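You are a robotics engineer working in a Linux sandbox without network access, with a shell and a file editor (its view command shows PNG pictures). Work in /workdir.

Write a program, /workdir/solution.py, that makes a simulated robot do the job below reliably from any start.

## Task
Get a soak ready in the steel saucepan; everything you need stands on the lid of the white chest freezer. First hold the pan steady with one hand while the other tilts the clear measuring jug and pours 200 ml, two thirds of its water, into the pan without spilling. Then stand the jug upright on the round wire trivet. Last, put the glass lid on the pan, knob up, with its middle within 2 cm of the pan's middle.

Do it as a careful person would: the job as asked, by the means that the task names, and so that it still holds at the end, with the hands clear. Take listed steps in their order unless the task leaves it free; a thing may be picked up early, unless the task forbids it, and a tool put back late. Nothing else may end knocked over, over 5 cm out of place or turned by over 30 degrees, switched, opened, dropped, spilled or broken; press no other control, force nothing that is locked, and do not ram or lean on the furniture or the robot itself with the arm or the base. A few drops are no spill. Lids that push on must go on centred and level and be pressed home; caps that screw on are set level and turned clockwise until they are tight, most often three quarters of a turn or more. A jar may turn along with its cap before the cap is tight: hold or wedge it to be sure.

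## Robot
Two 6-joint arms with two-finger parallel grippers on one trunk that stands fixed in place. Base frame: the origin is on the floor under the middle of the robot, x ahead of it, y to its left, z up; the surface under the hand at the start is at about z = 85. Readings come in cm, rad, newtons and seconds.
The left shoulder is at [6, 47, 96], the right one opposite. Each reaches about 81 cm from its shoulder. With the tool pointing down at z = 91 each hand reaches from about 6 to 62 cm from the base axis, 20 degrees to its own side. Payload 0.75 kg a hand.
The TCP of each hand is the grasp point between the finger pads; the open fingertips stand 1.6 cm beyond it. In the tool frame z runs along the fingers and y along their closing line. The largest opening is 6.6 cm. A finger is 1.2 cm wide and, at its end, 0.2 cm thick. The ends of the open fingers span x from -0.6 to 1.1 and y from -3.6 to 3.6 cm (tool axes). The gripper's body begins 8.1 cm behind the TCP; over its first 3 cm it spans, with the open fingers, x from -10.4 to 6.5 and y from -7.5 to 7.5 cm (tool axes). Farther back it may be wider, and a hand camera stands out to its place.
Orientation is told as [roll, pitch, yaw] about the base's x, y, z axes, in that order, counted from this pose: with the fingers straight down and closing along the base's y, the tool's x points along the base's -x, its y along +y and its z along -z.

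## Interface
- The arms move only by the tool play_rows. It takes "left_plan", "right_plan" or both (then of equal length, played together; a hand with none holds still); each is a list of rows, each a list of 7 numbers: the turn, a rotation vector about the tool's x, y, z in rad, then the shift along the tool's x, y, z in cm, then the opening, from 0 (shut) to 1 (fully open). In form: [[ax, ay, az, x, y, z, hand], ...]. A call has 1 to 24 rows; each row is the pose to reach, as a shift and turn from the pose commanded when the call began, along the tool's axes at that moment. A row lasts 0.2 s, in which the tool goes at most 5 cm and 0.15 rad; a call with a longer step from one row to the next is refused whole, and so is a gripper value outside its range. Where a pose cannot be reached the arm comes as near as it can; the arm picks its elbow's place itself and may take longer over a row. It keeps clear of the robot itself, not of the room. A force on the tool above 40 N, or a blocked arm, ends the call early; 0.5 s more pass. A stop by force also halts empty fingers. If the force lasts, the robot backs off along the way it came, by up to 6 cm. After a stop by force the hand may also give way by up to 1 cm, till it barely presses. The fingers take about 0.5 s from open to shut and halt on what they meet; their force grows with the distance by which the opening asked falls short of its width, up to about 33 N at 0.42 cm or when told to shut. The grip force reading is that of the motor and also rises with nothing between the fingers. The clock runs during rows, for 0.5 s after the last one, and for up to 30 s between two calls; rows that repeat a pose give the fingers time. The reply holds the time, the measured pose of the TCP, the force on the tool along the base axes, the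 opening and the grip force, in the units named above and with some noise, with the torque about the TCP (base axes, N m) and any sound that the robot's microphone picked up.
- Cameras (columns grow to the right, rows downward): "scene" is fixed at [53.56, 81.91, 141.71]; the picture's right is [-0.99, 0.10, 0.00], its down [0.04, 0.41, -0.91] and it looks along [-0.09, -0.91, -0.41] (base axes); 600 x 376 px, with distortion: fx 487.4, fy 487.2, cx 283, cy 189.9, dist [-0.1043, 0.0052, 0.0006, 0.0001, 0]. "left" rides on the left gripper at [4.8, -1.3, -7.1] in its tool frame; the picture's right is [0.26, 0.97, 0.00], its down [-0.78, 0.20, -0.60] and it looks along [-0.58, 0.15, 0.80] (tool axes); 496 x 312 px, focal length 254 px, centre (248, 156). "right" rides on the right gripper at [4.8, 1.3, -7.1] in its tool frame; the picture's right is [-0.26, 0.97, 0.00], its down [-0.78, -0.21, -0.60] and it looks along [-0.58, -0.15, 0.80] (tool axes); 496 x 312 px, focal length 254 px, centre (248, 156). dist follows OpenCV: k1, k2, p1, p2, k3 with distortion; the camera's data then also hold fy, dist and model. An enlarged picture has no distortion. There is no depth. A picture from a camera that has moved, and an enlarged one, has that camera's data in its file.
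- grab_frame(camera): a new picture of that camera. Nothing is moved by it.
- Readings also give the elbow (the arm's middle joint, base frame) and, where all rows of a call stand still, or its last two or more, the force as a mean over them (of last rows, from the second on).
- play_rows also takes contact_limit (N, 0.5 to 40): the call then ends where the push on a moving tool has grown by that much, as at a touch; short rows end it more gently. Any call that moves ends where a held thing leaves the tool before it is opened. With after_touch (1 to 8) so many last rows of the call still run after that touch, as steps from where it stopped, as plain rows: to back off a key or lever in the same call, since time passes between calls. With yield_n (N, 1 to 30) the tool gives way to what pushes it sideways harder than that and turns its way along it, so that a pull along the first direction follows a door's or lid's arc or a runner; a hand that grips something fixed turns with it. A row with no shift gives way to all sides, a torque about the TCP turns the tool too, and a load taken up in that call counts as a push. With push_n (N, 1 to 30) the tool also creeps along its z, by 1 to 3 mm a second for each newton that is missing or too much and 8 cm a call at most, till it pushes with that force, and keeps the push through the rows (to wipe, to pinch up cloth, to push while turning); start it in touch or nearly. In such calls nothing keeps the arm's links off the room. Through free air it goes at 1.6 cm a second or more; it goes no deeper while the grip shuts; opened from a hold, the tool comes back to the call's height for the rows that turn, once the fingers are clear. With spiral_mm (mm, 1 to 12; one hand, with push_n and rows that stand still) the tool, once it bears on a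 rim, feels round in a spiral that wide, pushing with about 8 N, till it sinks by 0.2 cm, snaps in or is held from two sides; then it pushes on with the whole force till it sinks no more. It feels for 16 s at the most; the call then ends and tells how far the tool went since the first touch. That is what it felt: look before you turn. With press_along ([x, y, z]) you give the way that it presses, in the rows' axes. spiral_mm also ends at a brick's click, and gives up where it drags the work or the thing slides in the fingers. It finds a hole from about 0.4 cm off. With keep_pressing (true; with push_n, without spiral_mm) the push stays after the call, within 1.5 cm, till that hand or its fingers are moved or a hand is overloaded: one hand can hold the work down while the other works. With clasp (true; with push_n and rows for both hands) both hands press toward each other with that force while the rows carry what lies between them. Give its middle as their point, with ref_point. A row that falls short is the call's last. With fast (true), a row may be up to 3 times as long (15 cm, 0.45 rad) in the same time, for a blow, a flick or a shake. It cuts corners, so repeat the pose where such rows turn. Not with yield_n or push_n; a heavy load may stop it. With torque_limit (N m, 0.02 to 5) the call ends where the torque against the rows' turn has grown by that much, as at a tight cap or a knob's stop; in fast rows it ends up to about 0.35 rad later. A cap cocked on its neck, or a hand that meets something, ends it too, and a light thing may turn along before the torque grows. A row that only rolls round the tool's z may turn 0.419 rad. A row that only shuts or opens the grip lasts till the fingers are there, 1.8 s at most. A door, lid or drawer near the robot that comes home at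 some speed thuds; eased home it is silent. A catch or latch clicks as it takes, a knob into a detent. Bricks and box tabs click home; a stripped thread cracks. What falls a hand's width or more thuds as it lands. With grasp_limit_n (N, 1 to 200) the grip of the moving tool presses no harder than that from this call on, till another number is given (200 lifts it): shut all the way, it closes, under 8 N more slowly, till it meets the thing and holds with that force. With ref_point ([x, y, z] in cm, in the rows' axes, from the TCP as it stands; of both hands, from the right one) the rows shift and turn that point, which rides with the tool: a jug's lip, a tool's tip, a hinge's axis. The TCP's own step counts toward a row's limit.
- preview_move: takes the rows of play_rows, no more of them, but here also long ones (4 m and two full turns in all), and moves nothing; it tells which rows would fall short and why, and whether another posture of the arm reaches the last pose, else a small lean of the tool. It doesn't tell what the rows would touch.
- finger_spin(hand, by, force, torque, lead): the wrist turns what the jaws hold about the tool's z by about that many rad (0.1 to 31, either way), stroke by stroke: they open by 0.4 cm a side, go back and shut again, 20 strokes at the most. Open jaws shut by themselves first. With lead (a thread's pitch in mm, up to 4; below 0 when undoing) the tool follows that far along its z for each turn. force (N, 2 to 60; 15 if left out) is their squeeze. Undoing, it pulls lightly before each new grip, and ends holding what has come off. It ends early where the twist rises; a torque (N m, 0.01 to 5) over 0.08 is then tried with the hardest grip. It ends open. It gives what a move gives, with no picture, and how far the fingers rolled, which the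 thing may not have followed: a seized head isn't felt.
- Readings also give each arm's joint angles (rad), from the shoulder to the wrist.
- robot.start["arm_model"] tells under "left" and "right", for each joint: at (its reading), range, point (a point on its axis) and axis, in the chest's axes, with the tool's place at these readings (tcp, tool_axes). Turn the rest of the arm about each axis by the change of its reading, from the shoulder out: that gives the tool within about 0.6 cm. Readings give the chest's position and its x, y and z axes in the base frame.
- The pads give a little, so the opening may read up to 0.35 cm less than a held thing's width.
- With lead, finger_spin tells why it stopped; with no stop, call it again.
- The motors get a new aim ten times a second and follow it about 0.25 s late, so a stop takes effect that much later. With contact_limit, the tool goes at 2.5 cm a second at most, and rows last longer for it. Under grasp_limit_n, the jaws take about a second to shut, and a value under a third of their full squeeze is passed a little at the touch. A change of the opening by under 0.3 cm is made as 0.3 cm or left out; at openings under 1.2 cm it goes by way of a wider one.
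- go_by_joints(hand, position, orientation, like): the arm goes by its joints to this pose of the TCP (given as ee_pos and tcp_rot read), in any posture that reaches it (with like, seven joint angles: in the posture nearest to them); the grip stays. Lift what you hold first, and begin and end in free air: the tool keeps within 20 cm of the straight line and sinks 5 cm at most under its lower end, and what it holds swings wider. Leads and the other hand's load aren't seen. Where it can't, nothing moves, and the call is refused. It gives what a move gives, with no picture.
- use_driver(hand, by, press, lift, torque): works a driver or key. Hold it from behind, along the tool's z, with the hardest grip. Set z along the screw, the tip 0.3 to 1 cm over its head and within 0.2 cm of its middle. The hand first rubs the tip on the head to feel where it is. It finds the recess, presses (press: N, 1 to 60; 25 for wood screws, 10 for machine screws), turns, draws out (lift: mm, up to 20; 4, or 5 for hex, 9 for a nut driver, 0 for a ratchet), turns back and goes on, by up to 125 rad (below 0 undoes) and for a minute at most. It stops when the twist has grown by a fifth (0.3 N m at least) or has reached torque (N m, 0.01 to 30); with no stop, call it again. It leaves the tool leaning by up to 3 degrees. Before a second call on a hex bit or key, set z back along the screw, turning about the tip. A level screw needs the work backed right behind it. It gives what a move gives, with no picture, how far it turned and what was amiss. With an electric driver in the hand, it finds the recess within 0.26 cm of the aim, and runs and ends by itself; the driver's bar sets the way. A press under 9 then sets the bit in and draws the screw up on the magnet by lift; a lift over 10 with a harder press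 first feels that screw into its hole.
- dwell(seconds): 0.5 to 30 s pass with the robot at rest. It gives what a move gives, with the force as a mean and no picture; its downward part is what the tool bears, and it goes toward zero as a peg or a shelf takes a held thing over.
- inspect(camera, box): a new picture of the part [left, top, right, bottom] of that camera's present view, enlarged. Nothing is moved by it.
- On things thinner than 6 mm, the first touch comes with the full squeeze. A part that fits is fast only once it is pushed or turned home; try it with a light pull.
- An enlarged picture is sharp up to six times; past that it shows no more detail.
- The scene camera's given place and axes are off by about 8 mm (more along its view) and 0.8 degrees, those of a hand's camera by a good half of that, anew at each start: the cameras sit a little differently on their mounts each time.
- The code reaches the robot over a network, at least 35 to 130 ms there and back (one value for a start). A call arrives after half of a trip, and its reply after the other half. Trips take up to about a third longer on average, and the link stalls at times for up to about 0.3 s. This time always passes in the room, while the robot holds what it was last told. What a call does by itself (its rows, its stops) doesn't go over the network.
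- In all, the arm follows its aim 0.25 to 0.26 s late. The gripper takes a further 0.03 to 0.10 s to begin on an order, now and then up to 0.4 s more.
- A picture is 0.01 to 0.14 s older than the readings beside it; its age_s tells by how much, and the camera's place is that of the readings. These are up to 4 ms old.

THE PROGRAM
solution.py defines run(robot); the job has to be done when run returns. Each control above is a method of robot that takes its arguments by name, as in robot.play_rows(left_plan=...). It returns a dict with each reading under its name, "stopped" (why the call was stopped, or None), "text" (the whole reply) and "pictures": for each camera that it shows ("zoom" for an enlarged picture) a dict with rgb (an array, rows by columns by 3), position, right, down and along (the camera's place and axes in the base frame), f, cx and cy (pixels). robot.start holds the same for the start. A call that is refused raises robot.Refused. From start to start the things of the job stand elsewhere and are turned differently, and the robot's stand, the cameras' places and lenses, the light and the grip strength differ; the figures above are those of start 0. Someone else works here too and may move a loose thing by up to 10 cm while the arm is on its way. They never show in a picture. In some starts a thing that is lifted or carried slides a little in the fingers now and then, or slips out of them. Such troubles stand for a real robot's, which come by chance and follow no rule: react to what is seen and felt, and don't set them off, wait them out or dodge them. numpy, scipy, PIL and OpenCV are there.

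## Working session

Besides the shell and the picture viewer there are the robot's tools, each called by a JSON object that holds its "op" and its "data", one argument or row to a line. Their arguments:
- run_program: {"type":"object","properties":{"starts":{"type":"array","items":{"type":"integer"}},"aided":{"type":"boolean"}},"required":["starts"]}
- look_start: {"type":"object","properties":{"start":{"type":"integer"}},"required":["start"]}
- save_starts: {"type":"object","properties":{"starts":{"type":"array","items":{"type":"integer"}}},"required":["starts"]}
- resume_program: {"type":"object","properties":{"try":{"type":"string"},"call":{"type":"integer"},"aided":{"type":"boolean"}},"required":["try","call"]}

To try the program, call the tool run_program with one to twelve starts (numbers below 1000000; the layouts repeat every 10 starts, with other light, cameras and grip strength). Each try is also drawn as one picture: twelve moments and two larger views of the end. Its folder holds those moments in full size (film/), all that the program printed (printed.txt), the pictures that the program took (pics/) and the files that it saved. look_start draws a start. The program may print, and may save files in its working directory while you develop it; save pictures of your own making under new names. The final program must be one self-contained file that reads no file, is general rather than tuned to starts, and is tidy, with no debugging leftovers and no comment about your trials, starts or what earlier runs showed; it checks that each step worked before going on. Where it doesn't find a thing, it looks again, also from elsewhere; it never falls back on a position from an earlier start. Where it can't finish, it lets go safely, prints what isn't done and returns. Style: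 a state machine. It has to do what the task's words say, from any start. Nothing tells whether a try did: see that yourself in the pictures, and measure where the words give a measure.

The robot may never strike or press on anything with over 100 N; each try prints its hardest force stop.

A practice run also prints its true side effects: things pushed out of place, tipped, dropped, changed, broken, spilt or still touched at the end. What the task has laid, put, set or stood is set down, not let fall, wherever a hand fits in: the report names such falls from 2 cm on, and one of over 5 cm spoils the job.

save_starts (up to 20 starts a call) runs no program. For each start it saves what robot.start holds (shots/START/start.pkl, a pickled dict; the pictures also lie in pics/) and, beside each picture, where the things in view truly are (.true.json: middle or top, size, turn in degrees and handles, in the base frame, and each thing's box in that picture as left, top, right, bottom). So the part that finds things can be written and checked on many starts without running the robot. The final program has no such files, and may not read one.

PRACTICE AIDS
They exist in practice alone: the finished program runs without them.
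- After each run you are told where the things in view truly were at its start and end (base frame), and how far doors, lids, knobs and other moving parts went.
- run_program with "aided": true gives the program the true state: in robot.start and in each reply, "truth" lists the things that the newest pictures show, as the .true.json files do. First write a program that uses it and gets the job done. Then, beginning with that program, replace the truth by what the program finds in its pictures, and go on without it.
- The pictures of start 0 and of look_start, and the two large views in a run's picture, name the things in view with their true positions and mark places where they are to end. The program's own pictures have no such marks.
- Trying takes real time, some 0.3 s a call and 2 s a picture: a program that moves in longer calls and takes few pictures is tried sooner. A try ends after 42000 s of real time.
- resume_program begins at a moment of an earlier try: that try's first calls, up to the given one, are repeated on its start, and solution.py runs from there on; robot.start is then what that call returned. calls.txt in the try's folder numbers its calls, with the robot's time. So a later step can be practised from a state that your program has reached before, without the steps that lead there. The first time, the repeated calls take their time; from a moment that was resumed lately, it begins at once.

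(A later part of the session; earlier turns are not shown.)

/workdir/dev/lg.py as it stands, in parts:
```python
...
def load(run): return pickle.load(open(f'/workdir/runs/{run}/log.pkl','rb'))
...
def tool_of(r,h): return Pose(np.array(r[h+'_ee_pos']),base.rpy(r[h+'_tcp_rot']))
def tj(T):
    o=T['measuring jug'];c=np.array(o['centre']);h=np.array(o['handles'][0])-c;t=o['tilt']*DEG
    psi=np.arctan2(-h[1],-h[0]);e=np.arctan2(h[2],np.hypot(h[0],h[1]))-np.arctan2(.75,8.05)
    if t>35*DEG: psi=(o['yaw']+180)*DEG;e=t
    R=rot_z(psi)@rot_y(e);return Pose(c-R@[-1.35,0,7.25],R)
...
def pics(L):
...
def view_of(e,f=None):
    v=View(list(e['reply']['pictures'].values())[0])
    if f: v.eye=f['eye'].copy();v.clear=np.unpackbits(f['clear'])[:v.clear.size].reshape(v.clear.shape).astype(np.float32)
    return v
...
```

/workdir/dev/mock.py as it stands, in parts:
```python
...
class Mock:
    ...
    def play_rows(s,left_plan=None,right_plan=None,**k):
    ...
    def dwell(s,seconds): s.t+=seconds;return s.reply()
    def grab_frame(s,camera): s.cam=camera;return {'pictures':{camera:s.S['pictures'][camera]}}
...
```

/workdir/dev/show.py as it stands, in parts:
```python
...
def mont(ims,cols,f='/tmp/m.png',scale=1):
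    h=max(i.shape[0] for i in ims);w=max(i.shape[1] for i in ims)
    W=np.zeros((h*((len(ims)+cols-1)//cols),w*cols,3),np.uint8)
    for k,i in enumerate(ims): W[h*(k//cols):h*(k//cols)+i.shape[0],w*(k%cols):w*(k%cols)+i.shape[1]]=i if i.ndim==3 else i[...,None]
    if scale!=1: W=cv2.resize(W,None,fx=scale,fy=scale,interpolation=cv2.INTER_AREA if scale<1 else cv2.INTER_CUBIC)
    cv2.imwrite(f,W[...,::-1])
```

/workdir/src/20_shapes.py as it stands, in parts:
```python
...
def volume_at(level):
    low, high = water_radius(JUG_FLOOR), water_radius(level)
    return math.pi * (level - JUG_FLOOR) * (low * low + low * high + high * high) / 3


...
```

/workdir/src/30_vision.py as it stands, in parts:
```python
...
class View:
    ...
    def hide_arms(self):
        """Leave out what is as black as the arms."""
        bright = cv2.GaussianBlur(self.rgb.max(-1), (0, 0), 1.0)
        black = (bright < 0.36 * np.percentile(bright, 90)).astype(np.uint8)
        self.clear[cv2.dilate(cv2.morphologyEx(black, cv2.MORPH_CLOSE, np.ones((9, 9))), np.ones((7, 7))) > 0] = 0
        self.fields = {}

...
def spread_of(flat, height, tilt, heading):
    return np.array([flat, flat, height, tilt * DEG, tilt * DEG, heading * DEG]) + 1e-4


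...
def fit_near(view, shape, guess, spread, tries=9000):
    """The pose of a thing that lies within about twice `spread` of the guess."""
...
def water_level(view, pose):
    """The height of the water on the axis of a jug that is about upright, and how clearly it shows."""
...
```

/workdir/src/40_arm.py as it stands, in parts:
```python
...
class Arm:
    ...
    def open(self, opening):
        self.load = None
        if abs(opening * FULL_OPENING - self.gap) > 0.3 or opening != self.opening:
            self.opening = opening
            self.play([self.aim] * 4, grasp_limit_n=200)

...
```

```bash
cd /workdir && cat > /tmp/e.py <<'E'
import sys;sys.path.insert(0,'/workdir/dev')
from lg import *
run=sys.argv[1];a,b=map(int,sys.argv[2:4]);h=sys.argv[4] if len(sys.argv)>4 else 'right';nm=sys.argv[5] if len(sys.argv)>5 else 'measuring jug'
for e in load(run):
    if e['kind']!='call' or not a<=e['n']<=b: continue
    r=e['reply'];t=tool_of(e['last'],h);o=[o for o in r.get('truth',[]) if o['name']==nm];o=o[0] if o else None
    rows=e['kw'].get(h+'_plan')
    print(e['n'],e['state'][:7],e['name'][:5],len(rows) if rows else '',e['last']['clock'],t.p,'gap',e['last'][h+'_finger_gap'],'gf',e['last'][h+'_finger_force'],
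      *( ['c',o['centre'],'in',t.R.T@(np.array(o['centre'])-t.p),'tilt',o['tilt'],'foot',o.get('foot_top_z')] if o else []),r.get('stopped') or '',r.get('sound',''))
E
python3 /tmp/e.py 008_start108 24 39; echo; python3 /tmp/e.py 008_start108 48 62; echo; python3 /tmp/e.py 008_start108 93 116; echo;  python3 /tmp/e.py 008_start101 100 120 left 'saucepan lid'
```

```text
24 TURN_JU play_ 1 14.1 [ 34.73 -18.22 103.5 ] gap 4.61 gf 0.2 c [37.4, -13.0, 92.2] in [ 1.84  5.28 11.44] tilt 0 foot [85.0, 99.5]  
25 TURN_JU play_ 6 16.0 [ 34.96 -18.    98.52] gap 4.61 gf 0.0 c [37.4, -13.0, 92.2] in [1.8  5.14 6.42] tilt 0 foot [85.0, 99.5]  
26 TURN_JU play_ 1 16.8 [ 34.96 -18.18  97.97] gap 4.61 gf 0.0 c [37.4, -13.0, 92.2] in [1.9  5.29 5.88] tilt 0 foot [85.0, 99.5]  
27 TURN_JU play_ 7 18.9 [ 35.02 -18.15  97.92] gap 0.25 gf 32.9 c [37.1, -13.1, 92.3] in [2.07 4.93 5.73] tilt 0 foot [85.0, 99.6]  
28 TURN_JU play_ 3 20.1 [ 34.73 -18.42  99.  ] gap 0.25 gf 32.8 c [36.6, -13.5, 93.1] in [2.12 4.87 5.86] tilt 2 foot [85.4, 100.8]  
29 TURN_JU play_ 2 21.1 [ 35.03 -18.24  99.49] gap 0.25 gf 33.2 c [37.0, -13.3, 93.6] in [2.1  4.88 5.9 ] tilt 2 foot [86.1, 101.2]  
30 TURN_JU play_ 24 23.9 [ 38.16 -19.56 101.11] gap 0.0 gf 23.7 c [39.0, -6.5, 92.4] in [ 1.1  12.44  9.55] tilt 2 foot [84.8, 100.0] stopped in row 9 (right hand): the held thing left the tool; the commanded pose is now the measured one 
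31 TURN_JU dwell  24.9 [ 38.16 -19.56 101.1 ] gap 0.0 gf 24.2 c [42.8, -4.5, 92.5] in [-2.37 14.98  9.61] tilt 1 foot [85.1, 99.9]  
32 TURN_JU play_ 4 26.9 [ 38.15 -19.56 101.08] gap 4.0 gf 0.1 c [42.2, -3.8, 92.2] in [-1.68 15.56  9.93] tilt 0 foot [85.0, 99.5]  
33 TURN_JU play_ 5 28.5 [ 37.99 -19.77 104.99] gap 4.0 gf 0.1 c [42.2, -3.8, 92.2] in [-1.98 15.77 13.55] tilt 0 foot [85.0, 99.5]  
34 TURN_JU play_ 2 29.4 [ 38.01 -19.94 109.58] gap 4.0 gf 0.1 c [42.2, -3.8, 92.2] in [-1.78 15.49 18.35] tilt 0 foot [85.0, 99.5]  
35 TURN_JU dwell  30.5 [ 38.   -19.93 109.67] gap 4.0 gf 0.1 c [42.2, -3.8, 92.2] in [-1.79 15.48 18.44] tilt 0 foot [85.0, 99.5]  
36 TURN_JU inspe  30.5 [ 38.   -19.93 109.67] gap 4.0 gf 0.1 c [42.2, -3.8, 92.2] in [-1.79 15.48 18.44] tilt 0 foot [85.0, 99.5]  
37 TURN_JU go_by  32.3 [ 36.88 -14.26 109.42] gap 4.0 gf 0.0 c [42.2, -3.8, 92.2] in [-10.1    3.04  17.97] tilt 0 foot [85.0, 99.5]  
38 TURN_JU play_ 1 33.0 [ 37.01 -14.03 109.29] gap 4.0 gf 0.1 c [42.2, -3.8, 92.2] in [-9.65  2.95 17.94] tilt 0 foot [85.0, 99.5]  
39 TURN_JU grab_  33.0 [ 37.01 -14.03 109.29] gap 4.0 gf 0.1 c [42.2, -3.8, 92.2] in [-9.65  2.95 17.94] tilt 0 foot [85.0, 99.5]  

48 TURN_JU play_ 5 43.0 [46.12 -7.56 98.76] gap 4.61 gf 0.1 c [42.2, -3.8, 92.2] in [-0.84  4.36  7.27] tilt 0 foot [85.0, 99.5]  
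49 TURN_JU play_ 1 43.8 [46.09 -7.5  98.12] gap 4.61 gf 0.0 c [42.2, -3.8, 92.2] in [-0.97  4.32  6.65] tilt 0 foot [85.0, 99.5]  
50 TURN_JU play_ 7 46.1 [45.99 -7.42 97.95] gap 0.32 gf 33.2 c [41.0, -4.9, 92.2] in [0.37 5.11 6.17] tilt 0 foot [85.0, 99.5]  
51 TURN_JU play_ 3 47.3 [45.91 -7.64 99.03] gap 0.32 gf 32.8 c [41.2, -5.2, 92.9] in [0.32 4.74 6.57] tilt 4 foot [85.1, 100.7]  
52 TURN_JU play_ 2 48.3 [46.2  -7.46 99.73] gap 0.32 gf 33.3 c [41.6, -5.0, 93.6] in [0.38 4.71 6.52] tilt 5 foot [85.6, 101.6]  
53 TURN_JU play_ 24 53.6 [ 36.75  -7.91 100.46] gap 0.32 gf 32.8 c [41.0, -5.6, 93.7] in [2.3  4.77 6.41] tilt 5 foot [85.9, 101.5]  
54 TURN_JU play_ 2 54.8 [36.71 -7.54 98.78] gap 0.32 gf 33.1 c [41.3, -5.1, 92.4] in [2.07 4.97 6.22] tilt 2 foot [84.8, 100.0]  
55 TURN_JU play_ 2 55.8 [36.72 -7.48 98.52] gap 0.29 gf 33.3 c [41.5, -5.1, 92.2] in [1.88 5.01 6.31] tilt 0 foot [85.0, 99.5]  
56 TURN_JU play_ 2 56.7 [36.72 -7.49 98.51] gap 0.29 gf 32.5 c [41.5, -5.1, 92.2] in [1.86 4.94 6.36] tilt 0 foot [85.0, 99.5]  
57 TURN_JU play_ 2 57.7 [36.72 -7.5  98.51] gap 0.29 gf 32.7 c [41.5, -5.1, 92.2] in [1.85 4.88 6.42] tilt 0 foot [85.0, 99.5]  
58 TURN_JU play_ 1 58.4 [36.61 -7.65 98.51] gap 0.29 gf 33.0 c [41.4, -5.2, 92.3] in [1.88 4.98 6.26] tilt 0 foot [85.0, 99.5]  
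59 TURN_JU play_ 4 60.0 [36.59 -7.74 98.53] gap 4.0 gf 0.1 c [41.4, -5.2, 92.2] in [1.98 5.05 6.35] tilt 0 foot [85.0, 99.5]  
60 TURN_JU play_ 5 61.5 [ 35.87  -6.78 103.71] gap 4.0 gf 0.1 c [41.4, -5.2, 92.2] in [ 2.28  4.89 11.68] tilt 0 foot [85.0, 99.5]  
61 TURN_JU play_ 3 62.7 [ 33.3  -11.07 108.05] gap 4.0 gf 0.0 c [41.4, -5.2, 92.2] in [ 6.26  9.08 15.15] tilt 0 foot [85.0, 99.5]  
62 TURN_JU inspe  62.7 [ 33.3  -11.07 108.05] gap 4.0 gf 0.0 c [41.4, -5.2, 92.2] in [ 6.26  9.08 15.15] tilt 0 foot [85.0, 99.5]  

93 TAKE_JU play_ 5 97.4 [ 45.01 -13.04  96.78] gap 4.28 gf 0.0 c [41.4, -5.2, 92.2] in [ 5.11  8.29 -0.79] tilt 0 foot [85.0, 99.5]  
94 TAKE_JU play_ 1 98.2 [ 45.19 -12.93  96.27] gap 4.28 gf 0.0 c [41.4, -5.2, 92.2] in [ 4.57  8.3  -0.98] tilt 0 foot [85.0, 99.5]  
95 TAKE_JU play_ 7 100.1 [ 45.4  -12.63  96.23] gap 0.58 gf 33.1 c [41.7, -5.5, 92.3] in [ 4.51  7.64 -1.11] tilt 0 foot [85.0, 99.5]  
96 TAKE_JU play_ 4 101.5 [ 45.17 -12.38  96.82] gap 0.58 gf 33.1 c [41.5, -5.3, 92.5] in [ 4.61  7.75 -0.94] tilt 3 foot [84.8, 100.2]  
97 TAKE_JU play_ 3 102.7 [ 44.93 -12.28  98.95] gap 1.12 gf 0.3 c [41.5, -5.7, 93.2] in [ 6.25  6.97 -0.7 ] tilt 10 foot [84.5, 102.0]  
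98 TAKE_JU inspe  102.7 [ 44.93 -12.28  98.95] gap 1.12 gf 0.3 c [41.1, -5.5, 93.8] in [ 5.71  7.3  -1.11] tilt 6 foot [85.5, 102.2]  
99 POUR play_ 9 105.4 [ 57.29 -16.89 103.03] gap 0.58 gf 33.0 c [52.9, -9.5, 100.2] in [ 4.81  7.55 -1.31] tilt 10 foot [91.2, 109.2]  
100 POUR inspe  105.4 [ 57.29 -16.89 103.03] gap 0.58 gf 33.0 c [53.0, -9.5, 100.2] in [ 4.79  7.52 -1.22] tilt 10 foot [91.2, 109.2]  
101 POUR play_ 10 108.3 [ 56.09  -9.76 108.92] gap 0.58 gf 32.8 c [52.7, -5.7, 100.7] in [ 4.28  8.67 -1.41] tilt 37 foot [89.4, 111.9]  
102 POUR play_ 3 109.4 [ 54.91  -7.31 110.03] gap 0.58 gf 33.4 c [52.0, -4.0, 101.3] in [ 4.19  8.73 -1.37] tilt 44 foot [89.9, 112.7]  
103 POUR inspe  109.4 [ 54.91  -7.31 110.03] gap 0.58 gf 33.4 c [52.0, -4.0, 101.3] in [ 4.19  8.73 -1.37] tilt 44 foot [89.9, 112.7]  
104 POUR play_ 3 110.9 [ 54.15  -4.5  110.36] gap 0.58 gf 32.9 c [51.7, -1.9, 101.3] in [ 4.01  8.79 -1.23] tilt 50 foot [89.9, 112.8]  
105 POUR inspe  110.9 [ 54.15  -4.5  110.36] gap 0.58 gf 32.9 c [51.7, -1.9, 101.3] in [ 4.01  8.79 -1.23] tilt 50 foot [89.8, 112.8]  
106 POUR play_ 1 112.0 [ 53.86  -4.45 110.62] gap 0.58 gf 33.0 c [51.4, -1.9, 101.6] in [ 3.92  8.77 -1.23] tilt 51 foot [90.0, 113.1]  
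107 POUR play_ 4 113.4 [ 53.86  -4.34 110.74] gap 0.58 gf 32.9 c [51.4, -1.7, 101.7] in [ 4.01  8.78 -1.25] tilt 50 foot [90.2, 113.2]  
108 POUR play_ 10 115.9 [ 57.64 -17.15 100.82] gap 0.58 gf 33.0 c [53.6, -10.0, 96.5] in [ 4.87  7.79 -1.3 ] tilt 6 foot [88.5, 104.6]  
109 MEASURE play_ 6 117.7 [ 63.46 -20.86 101.91] gap 0.5 gf 33.1 c [62.8, -12.6, 98.1] in [ 4.51  7.76 -1.6 ] tilt 7 foot [90.1, 106.0]  
110 MEASURE dwell  118.7 [ 63.49 -20.86 101.92] gap 0.5 gf 32.8 c [62.8, -12.6, 98.1] in [ 4.55  7.73 -1.67] tilt 7 foot [90.2, 106.0]  
111 MEASURE inspe  118.7 [ 63.49 -20.86 101.92] gap 0.5 gf 32.8 c [62.8, -12.6, 98.1] in [ 4.55  7.73 -1.67] tilt 7 foot [90.2, 106.0]  
112 PLACE_J inspe  118.7 [ 63.49 -20.86 101.92] gap 0.5 gf 32.8 c [62.9, -12.6, 98.1] in [ 4.54  7.75 -1.57] tilt 7 foot [90.2, 106.0]  
113 PLACE_J play_ 2 120.3 [ 63.69 -19.65  99.96] gap 0.5 gf 33.5 c [63.3, -11.6, 95.7] in [ 4.69  7.66 -1.56] tilt 3 foot [88.1, 103.4]  
114 PLACE_J inspe  120.3 [ 63.69 -19.65  99.96] gap 0.5 gf 33.5 c [63.3, -11.6, 95.7] in [ 4.69  7.66 -1.56] tilt 3 foot [88.1, 103.4]  
115 PLACE_J play_ 1 121.4 [ 63.71 -19.38 100.39] gap 0.5 gf 33.2 c [63.3, -11.3, 96.3] in [ 4.62  7.63 -1.62] tilt 1 foot [88.9, 103.7]  
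116 PLACE_J inspe  121.4 [ 63.71 -19.38 100.39] gap 0.5 gf 33.2 c [63.3, -11.3, 96.3] in [ 4.62  7.63 -1.62] tilt 1 foot [89.0, 103.7]  

100 TAKE_LI play_ 4 96.4 [66.98 19.96 93.15] gap 6.55 gf 0.0 c [70.8, 18.1, 87.9] in [ 0.5  -0.01  6.74] tilt 0 foot [85.0, 90.8]  
101 TAKE_LI play_ 1 97.1 [67.31 20.03 93.55] gap 6.55 gf 0.1 c [70.8, 18.1, 87.9] in [ 1.01 -0.2   6.84] tilt 0 foot [85.0, 90.8]  
102 TAKE_LI grab_  97.1 [67.31 20.03 93.55] gap 6.55 gf 0.1 c [70.8, 18.1, 87.9] in [ 1.01 -0.2   6.84] tilt 0 foot [85.0, 90.8]  
103 TAKE_LI inspe  97.1 [67.31 20.03 93.55] gap 6.55 gf 0.1 c [70.8, 18.1, 87.9] in [ 1.01 -0.2   6.84] tilt 0 foot [85.0, 90.8]  
104 TAKE_LI play_ 6 99.4 [70.93 18.64 89.92] gap 6.55 gf 0.0 c [70.8, 18.1, 87.9] in [ 1.33 -0.53  1.53] tilt 0 foot [85.0, 90.8]  
105 TAKE_LI play_ 1 100.2 [70.83 18.39 89.69] gap 6.55 gf 0.0 c [70.8, 18.1, 87.9] in [ 1.18 -0.24  1.36] tilt 0 foot [85.0, 90.8]  
106 TAKE_LI play_ 7 102.4 [70.88 18.3  89.87] gap 3.82 gf 27.2 c [70.8, 18.0, 87.9] in [ 1.34 -0.27  1.45] tilt 0 foot [85.0, 90.8]  
107 PLACE_L play_ 13 105.7 [67.3  19.85 98.9 ] gap 0.0 gf 21.2 c [68.9, 19.1, 87.9] in [5.98 0.2  9.4 ] tilt 0 foot [85.0, 90.8] stopped in row 12 (left hand): the held thing left the tool; the commanded pose is now the measured one 
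108 PLACE_L dwell  106.8 [67.25 19.86 98.86] gap 0.0 gf 21.4 c [68.9, 19.1, 87.9] in [5.87 0.22 9.43] tilt 0 foot [85.0, 90.8]  
109 PLACE_L play_  108.3 [67.25 19.86 98.87] gap 0.0 gf 21.0 c [68.9, 19.1, 87.9] in [5.88 0.22 9.44] tilt 0 foot [85.0, 90.8]  
110 PLACE_L dwell  109.4 [67.25 19.86 98.88] gap 0.0 gf 20.8 c [68.9, 19.1, 87.9] in [5.88 0.22 9.44] tilt 0 foot [85.0, 90.8]  
111 PLACE_L play_ 4 111.5 [67.24 19.86 98.87] gap 6.55 gf 0.1 c [68.9, 19.1, 87.9] in [5.87 0.22 9.44] tilt 0 foot [85.0, 90.8]  
112 PLACE_L play_ 6 113.3 [ 63.34  21.6  102.98] gap 6.55 gf 0.0 c [68.9, 19.1, 87.9] in [ 5.24  0.32 15.4 ] tilt 0 foot [85.0, 90.8]  
113 PLACE_L play_ 2 114.2 [ 62.65  21.92 108.36] gap 6.55 gf 0.0 c [68.9, 19.1, 87.9] in [ 7.9   0.48 20.08] tilt 0 foot [85.0, 90.8]  
114 TAKE_LI inspe  114.2 [ 62.65  21.92 108.36] gap 6.55 gf 0.0 c [68.9, 19.1, 87.9] in [ 7.9   0.48 20.08] tilt 0 foot [85.0, 90.8]  
115 TAKE_LI go_by  115.7 [ 55.06  26.83 107.84] gap 6.55 gf 0.1 c [68.9, 19.1, 87.9] in [-8.81 -1.43 23.86] tilt 0 foot [85.0, 90.8]  
116 TAKE_LI play_ 2 116.6 [ 54.84  26.91 104.69] gap 6.55 gf 0.0 c [68.9, 19.1, 87.9] in [-10.23  -1.46  20.83] tilt 0 foot [85.0, 90.8]  
117 TAKE_LI grab_  116.6 [ 54.84  26.91 104.69] gap 6.55 gf 0.0 c [68.9, 19.1, 87.9] in [-10.23  -1.46  20.83] tilt 0 foot [85.0, 90.8]  
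118 TAKE_LI play_ 1 117.7 [ 54.62  27.05 108.04] gap 6.55 gf 0.1 c [68.9, 19.1, 87.9] in [-9.26 -1.49 24.18] tilt 0 foot [85.0, 90.8]  
119 TAKE_LI go_by  119.2 [ 61.16  22.92 107.28] gap 6.55 gf 0.1 c [68.9, 19.1, 87.9] in [ 6.6  -0.46 20.16] tilt 0 foot [85.0, 90.8]  
120 TAKE_LI play_ 4 120.5 [60.71 23.01 98.99] gap 6.55 gf 0.0 c [68.9, 19.1, 87.9] in [ 1.28 -0.33 14.27] tilt 0 foot [85.0, 90.8]  
```

```bash
cd /workdir && python3 - <<'E'
import sys;sys.path.insert(0,'/workdir/dev')
from lg import *
L=load('008_start108');ims=[]
for e,fs in pics(L):
    if e['name']=='inspect' and e['n'] in(14,22,36,45,62,88,98,100,111):
        v=view_of(e);t=tj(e['truth']);v.hide_arms()
        f=fit_near(v,partial(jug,level=None),t,spread_of(1.5,1.3,2,3));lv,c=water_level(v,f)
        print(e['n'],round(f.score,2),round(volume_at(lv)),round(c,2))
        im=v.rgb.astype(np.uint8).copy();cv2.putText(im,f"{e['n']} {volume_at(lv):.0f}",(5,20),0,.7,(255,255,0),2);ims.append(im)
mont(ims,3,scale=.75)
E
```

```text
14 0.62 299 0.5
22 0.62 301 0.47
36 0.45 219 0.25
45 0.41 220 0.28
62 0.37 214 0.23
88 0.35 212 0.23
98 0.34 314 0.11
100 0.48 240 0.62
111 0.44 230 0.58
```

View /tmp/m.png

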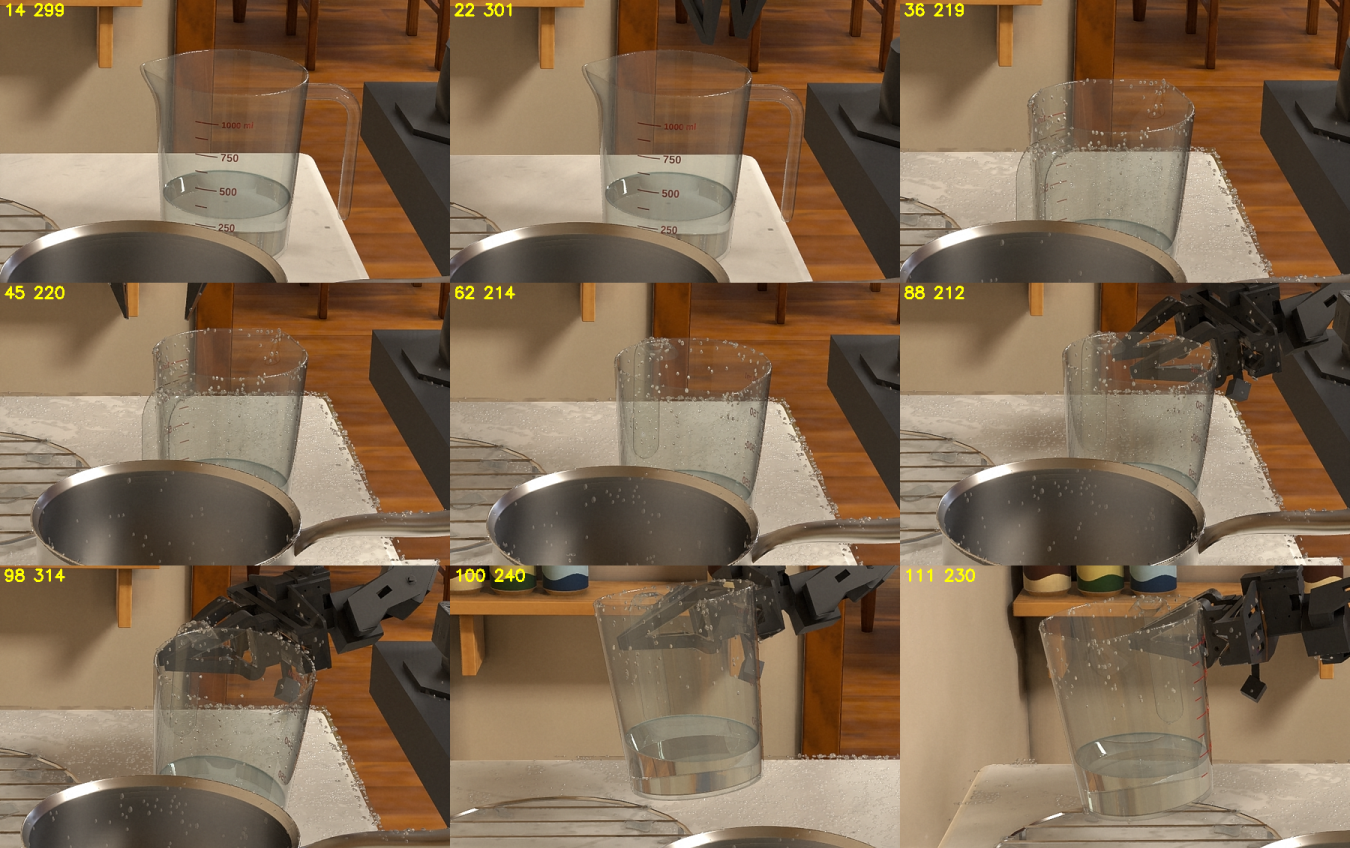

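```bash
cd /workdir && cp solution.py /tmp/dev_nopour.py && cat > solution.py <<'E'
import numpy as np, pickle
def run(robot):
    def jug(r): return next(({k:o[k] for k in('centre','tilt','handles','yaw')} for o in r.get('truth',[]) if 'jug' in o['name']),None)
    print('start',robot.start.get('clock'),jug(robot.start))
    last=None
    for i in range(90):
        r=robot.preview_move(right_plan=[[0,0,0,0,0,0.1,0]])
        if i==0: print(list(r.keys()),r['text'][:300])
        j=jug(r)
        if j is None:
            r=robot.grab_frame(camera='scene');j=jug(r)
            if i>35: break
        if j!=last: print(i,j)
        last=j
    r=robot.dwell(seconds=0.5);print(r['clock'],r['right_finger_gap'],r['right_finger_force'])
E
```

```text
(no output)
```

{"op": "resume_program", "data": {
  "try": "008_start102",
  "call": 47,
  "aided": true
}}

```text
start 102: the program ran to its end; ended at 51 s after 91 calls; force stops 0; side effects: saucepan is still touched; measuring cup is still touched; picture: runs/009_start102/film.png
truly, at the start (base frame, cm): saucepan middle [38.7, 7.3, 89.9], turned -180.0 degrees; measuring jug middle [36.9, -12.5, 92.2], turned -99.0 degrees; wire trivet top [63.0, -15.0, 86.5], turned 145.0 degrees; saucepan lid middle [71.9, 20.4, 87.9], turned -110.0 degrees; chest freezer lid middle [53.8, 5.0, 82.2], turned to -0.0 degrees (shut 0.0, open 80.0)
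truly, at the end (base frame, cm): saucepan middle [38.7, 7.2, 89.9], turned 180.0 degrees; measuring jug middle [36.7, -12.4, 96.5], turned -100.0 degrees; wire trivet top [63.0, -15.0, 86.5], turned 145.0 degrees; saucepan lid middle [71.9, 20.4, 87.9], turned -110.0 degrees; chest freezer lid middle [53.8, 5.0, 82.2], turned to -0.0 degrees (shut 0.0, open 80.0); wire trivet middle [63.0, -15.0, 85.7], turned -180.0 degrees
truly, parts that move: chest freezer lid turns from 0 (shut) to 80 (open) degrees: -0 at the start, -0 to -0 on the way, -0 at the end
start 42.7 {'centre': [36.8, -12.3, 96.5], 'tilt': 2, 'handles': [[35.3, -20.2, 97.5]], 'yaw': -100.0}
['stopped', 'text', 'every row is in reach', 'truth', 'pictures'] every row is in reach
0 {'centre': [36.8, -12.3, 96.5], 'tilt': 2, 'handles': [[35.3, -20.2, 97.5]], 'yaw': -100.0}
11 {'centre': [36.7, -12.3, 96.5], 'tilt': 2, 'handles': [[35.3, -20.2, 97.5]], 'yaw': -100.0}
41 {'centre': [36.7, -12.3, 96.5], 'tilt': 2, 'handles': [[35.3, -20.2, 97.6]], 'yaw': -100.0}
42 {'centre': [36.7, -12.4, 96.5], 'tilt': 2, 'handles': [[35.3, -20.2, 97.6]], 'yaw': -100.0}
51.4 0.61 32.9
```

```bash
cd /workdir && ls runs/009_start102/film; python3 - <<'E'
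import sys;sys.path.insert(0,'/workdir/dev')
from lg import *
L=load('008_start102')
kw={e['n']:e['kw'] for e in L if e['kind']=='call'}
rows=kw[48]['right_plan'];print(np.array(rows))
open('/workdir/solution.py','w').write(f'''
import numpy as np, pickle
def run(robot):
    def jug(r): return next(({{k:o[k] for k in('centre','tilt','handles','yaw')}} for o in r.get('truth',[]) if 'jug' in o['name']),None)
    r=robot.play_rows(right_plan={rows!r})
    print(r['clock'],r['right_ee_pos'],r['right_finger_gap'],r['right_finger_force'],jug(r))
    for i in range(12):
        r=robot.preview_move(right_plan=[[0,0,0,0,0,0.1,0]])
        print(i,jug(r))
    r=robot.dwell(seconds=0.5);print(r['clock'],r['right_finger_gap'],r['right_finger_force'])
''')
E
```

```text
00_0s.png
01_6s.png
02_12s.png
03_12s.png
04_18s.png
05_24s.png
06_31s.png
07_36s.png
08_41s.png
09_41s.png
10_46s.png
11_51s.png
[[-0.04  0.    0.   -0.49 -0.45  1.87  0.  ]
 [-0.08  0.    0.   -0.98 -0.9   3.74  0.  ]
 [-0.12  0.    0.   -1.47 -1.36  5.62  0.  ]
 [-0.16  0.01 -0.   -2.01 -1.38  7.54  0.  ]
 [-0.19  0.01 -0.01 -2.54 -1.4   9.46  0.  ]
 [-0.23  0.01 -0.01 -3.08 -1.43 11.38  0.  ]
 [-0.27  0.02 -0.02 -3.62 -1.56 13.27  0.  ]
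 [-0.31  0.02 -0.02 -4.16 -1.7  15.15  0.  ]
 [-0.34  0.02 -0.03 -4.7  -1.83 17.04  0.  ]]
```

{"op": "resume_program", "data": {
  "try": "008_start102",
  "call": 47,
  "aided": true
}}

```text
start 102: the program ran to its end; ended at 47 s after 14 calls; force stops 0; side effects: spilled 6 ml or g; saucepan is still touched; measuring cup is still touched; something was spilt; picture: runs/010_start102/film.png
truly, at the start (base frame, cm): saucepan middle [38.7, 7.3, 89.9], turned -180.0 degrees; measuring jug middle [36.9, -12.5, 92.2], turned -99.0 degrees; wire trivet top [63.0, -15.0, 86.5], turned 145.0 degrees; saucepan lid middle [71.9, 20.4, 87.9], turned -110.0 degrees; chest freezer lid middle [53.8, 5.0, 82.2], turned to -0.0 degrees (shut 0.0, open 80.0)
truly, at the end (base frame, cm): saucepan middle [38.7, 7.3, 89.9], turned 180.0 degrees; measuring jug middle [49.9, -17.0, 99.0], turned -80.0 degrees; wire trivet top [63.0, -15.0, 86.5], turned 145.0 degrees; saucepan lid middle [71.9, 20.4, 87.9], turned -110.0 degrees; wire trivet middle [63.0, -15.0, 85.7], turned 180.0 degrees; chest freezer lid middle [53.8, 5.0, 82.2], turned to -0.0 degrees (shut 0.0, open 80.0)
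truly, parts that move: chest freezer lid turns from 0 (shut) to 80 (open) degrees: -0 at the start, -0 to -0 on the way, -0 at the end
45.1 [52.3, -23.88, 101.47] 0.46 33.3 {'centre': [49.8, -16.9, 99.3], 'tilt': 11, 'handles': [[51.2, -24.8, 99.5]], 'yaw': -80.0}
0 {'centre': [49.8, -16.9, 99.1], 'tilt': 11, 'handles': [[51.3, -24.9, 99.4]], 'yaw': -80.0}
1 {'centre': [49.8, -17.0, 99.0], 'tilt': 11, 'handles': [[51.3, -24.9, 99.4]], 'yaw': -80.0}
2 {'centre': [49.8, -17.0, 99.0], 'tilt': 11, 'handles': [[51.3, -24.9, 99.3]], 'yaw': -80.0}
3 {'centre': [49.8, -16.9, 99.0], 'tilt': 11, 'handles': [[51.3, -24.9, 99.3]], 'yaw': -80.0}
4 {'centre': [49.8, -17.0, 99.0], 'tilt': 11, 'handles': [[51.4, -24.9, 99.3]], 'yaw': -80.0}
5 {'centre': [49.9, -17.0, 99.0], 'tilt': 11, 'handles': [[51.4, -24.9, 99.3]], 'yaw': -80.0}
6 {'centre': [49.9, -17.0, 99.0], 'tilt': 11, 'handles': [[51.4, -24.9, 99.3]], 'yaw': -80.0}
7 {'centre': [49.9, -17.0, 99.0], 'tilt': 11, 'handles': [[51.4, -24.9, 99.3]], 'yaw': -80.0}
8 {'centre': [49.9, -17.0, 99.0], 'tilt': 11, 'handles': [[51.4, -24.9, 99.3]], 'yaw': -80.0}
9 {'centre': [49.9, -17.0, 99.0], 'tilt': 11, 'handles': [[51.4, -24.9, 99.3]], 'yaw': -80.0}
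10 {'centre': [49.9, -17.0, 99.0], 'tilt': 11, 'handles': [[51.4, -24.9, 99.3]], 'yaw': -80.0}
11 {'centre': [49.9, -17.0, 99.0], 'tilt': 11, 'handles': [[51.4, -24.9, 99.3]], 'yaw': -80.0}
47.2 0.46 32.8
```

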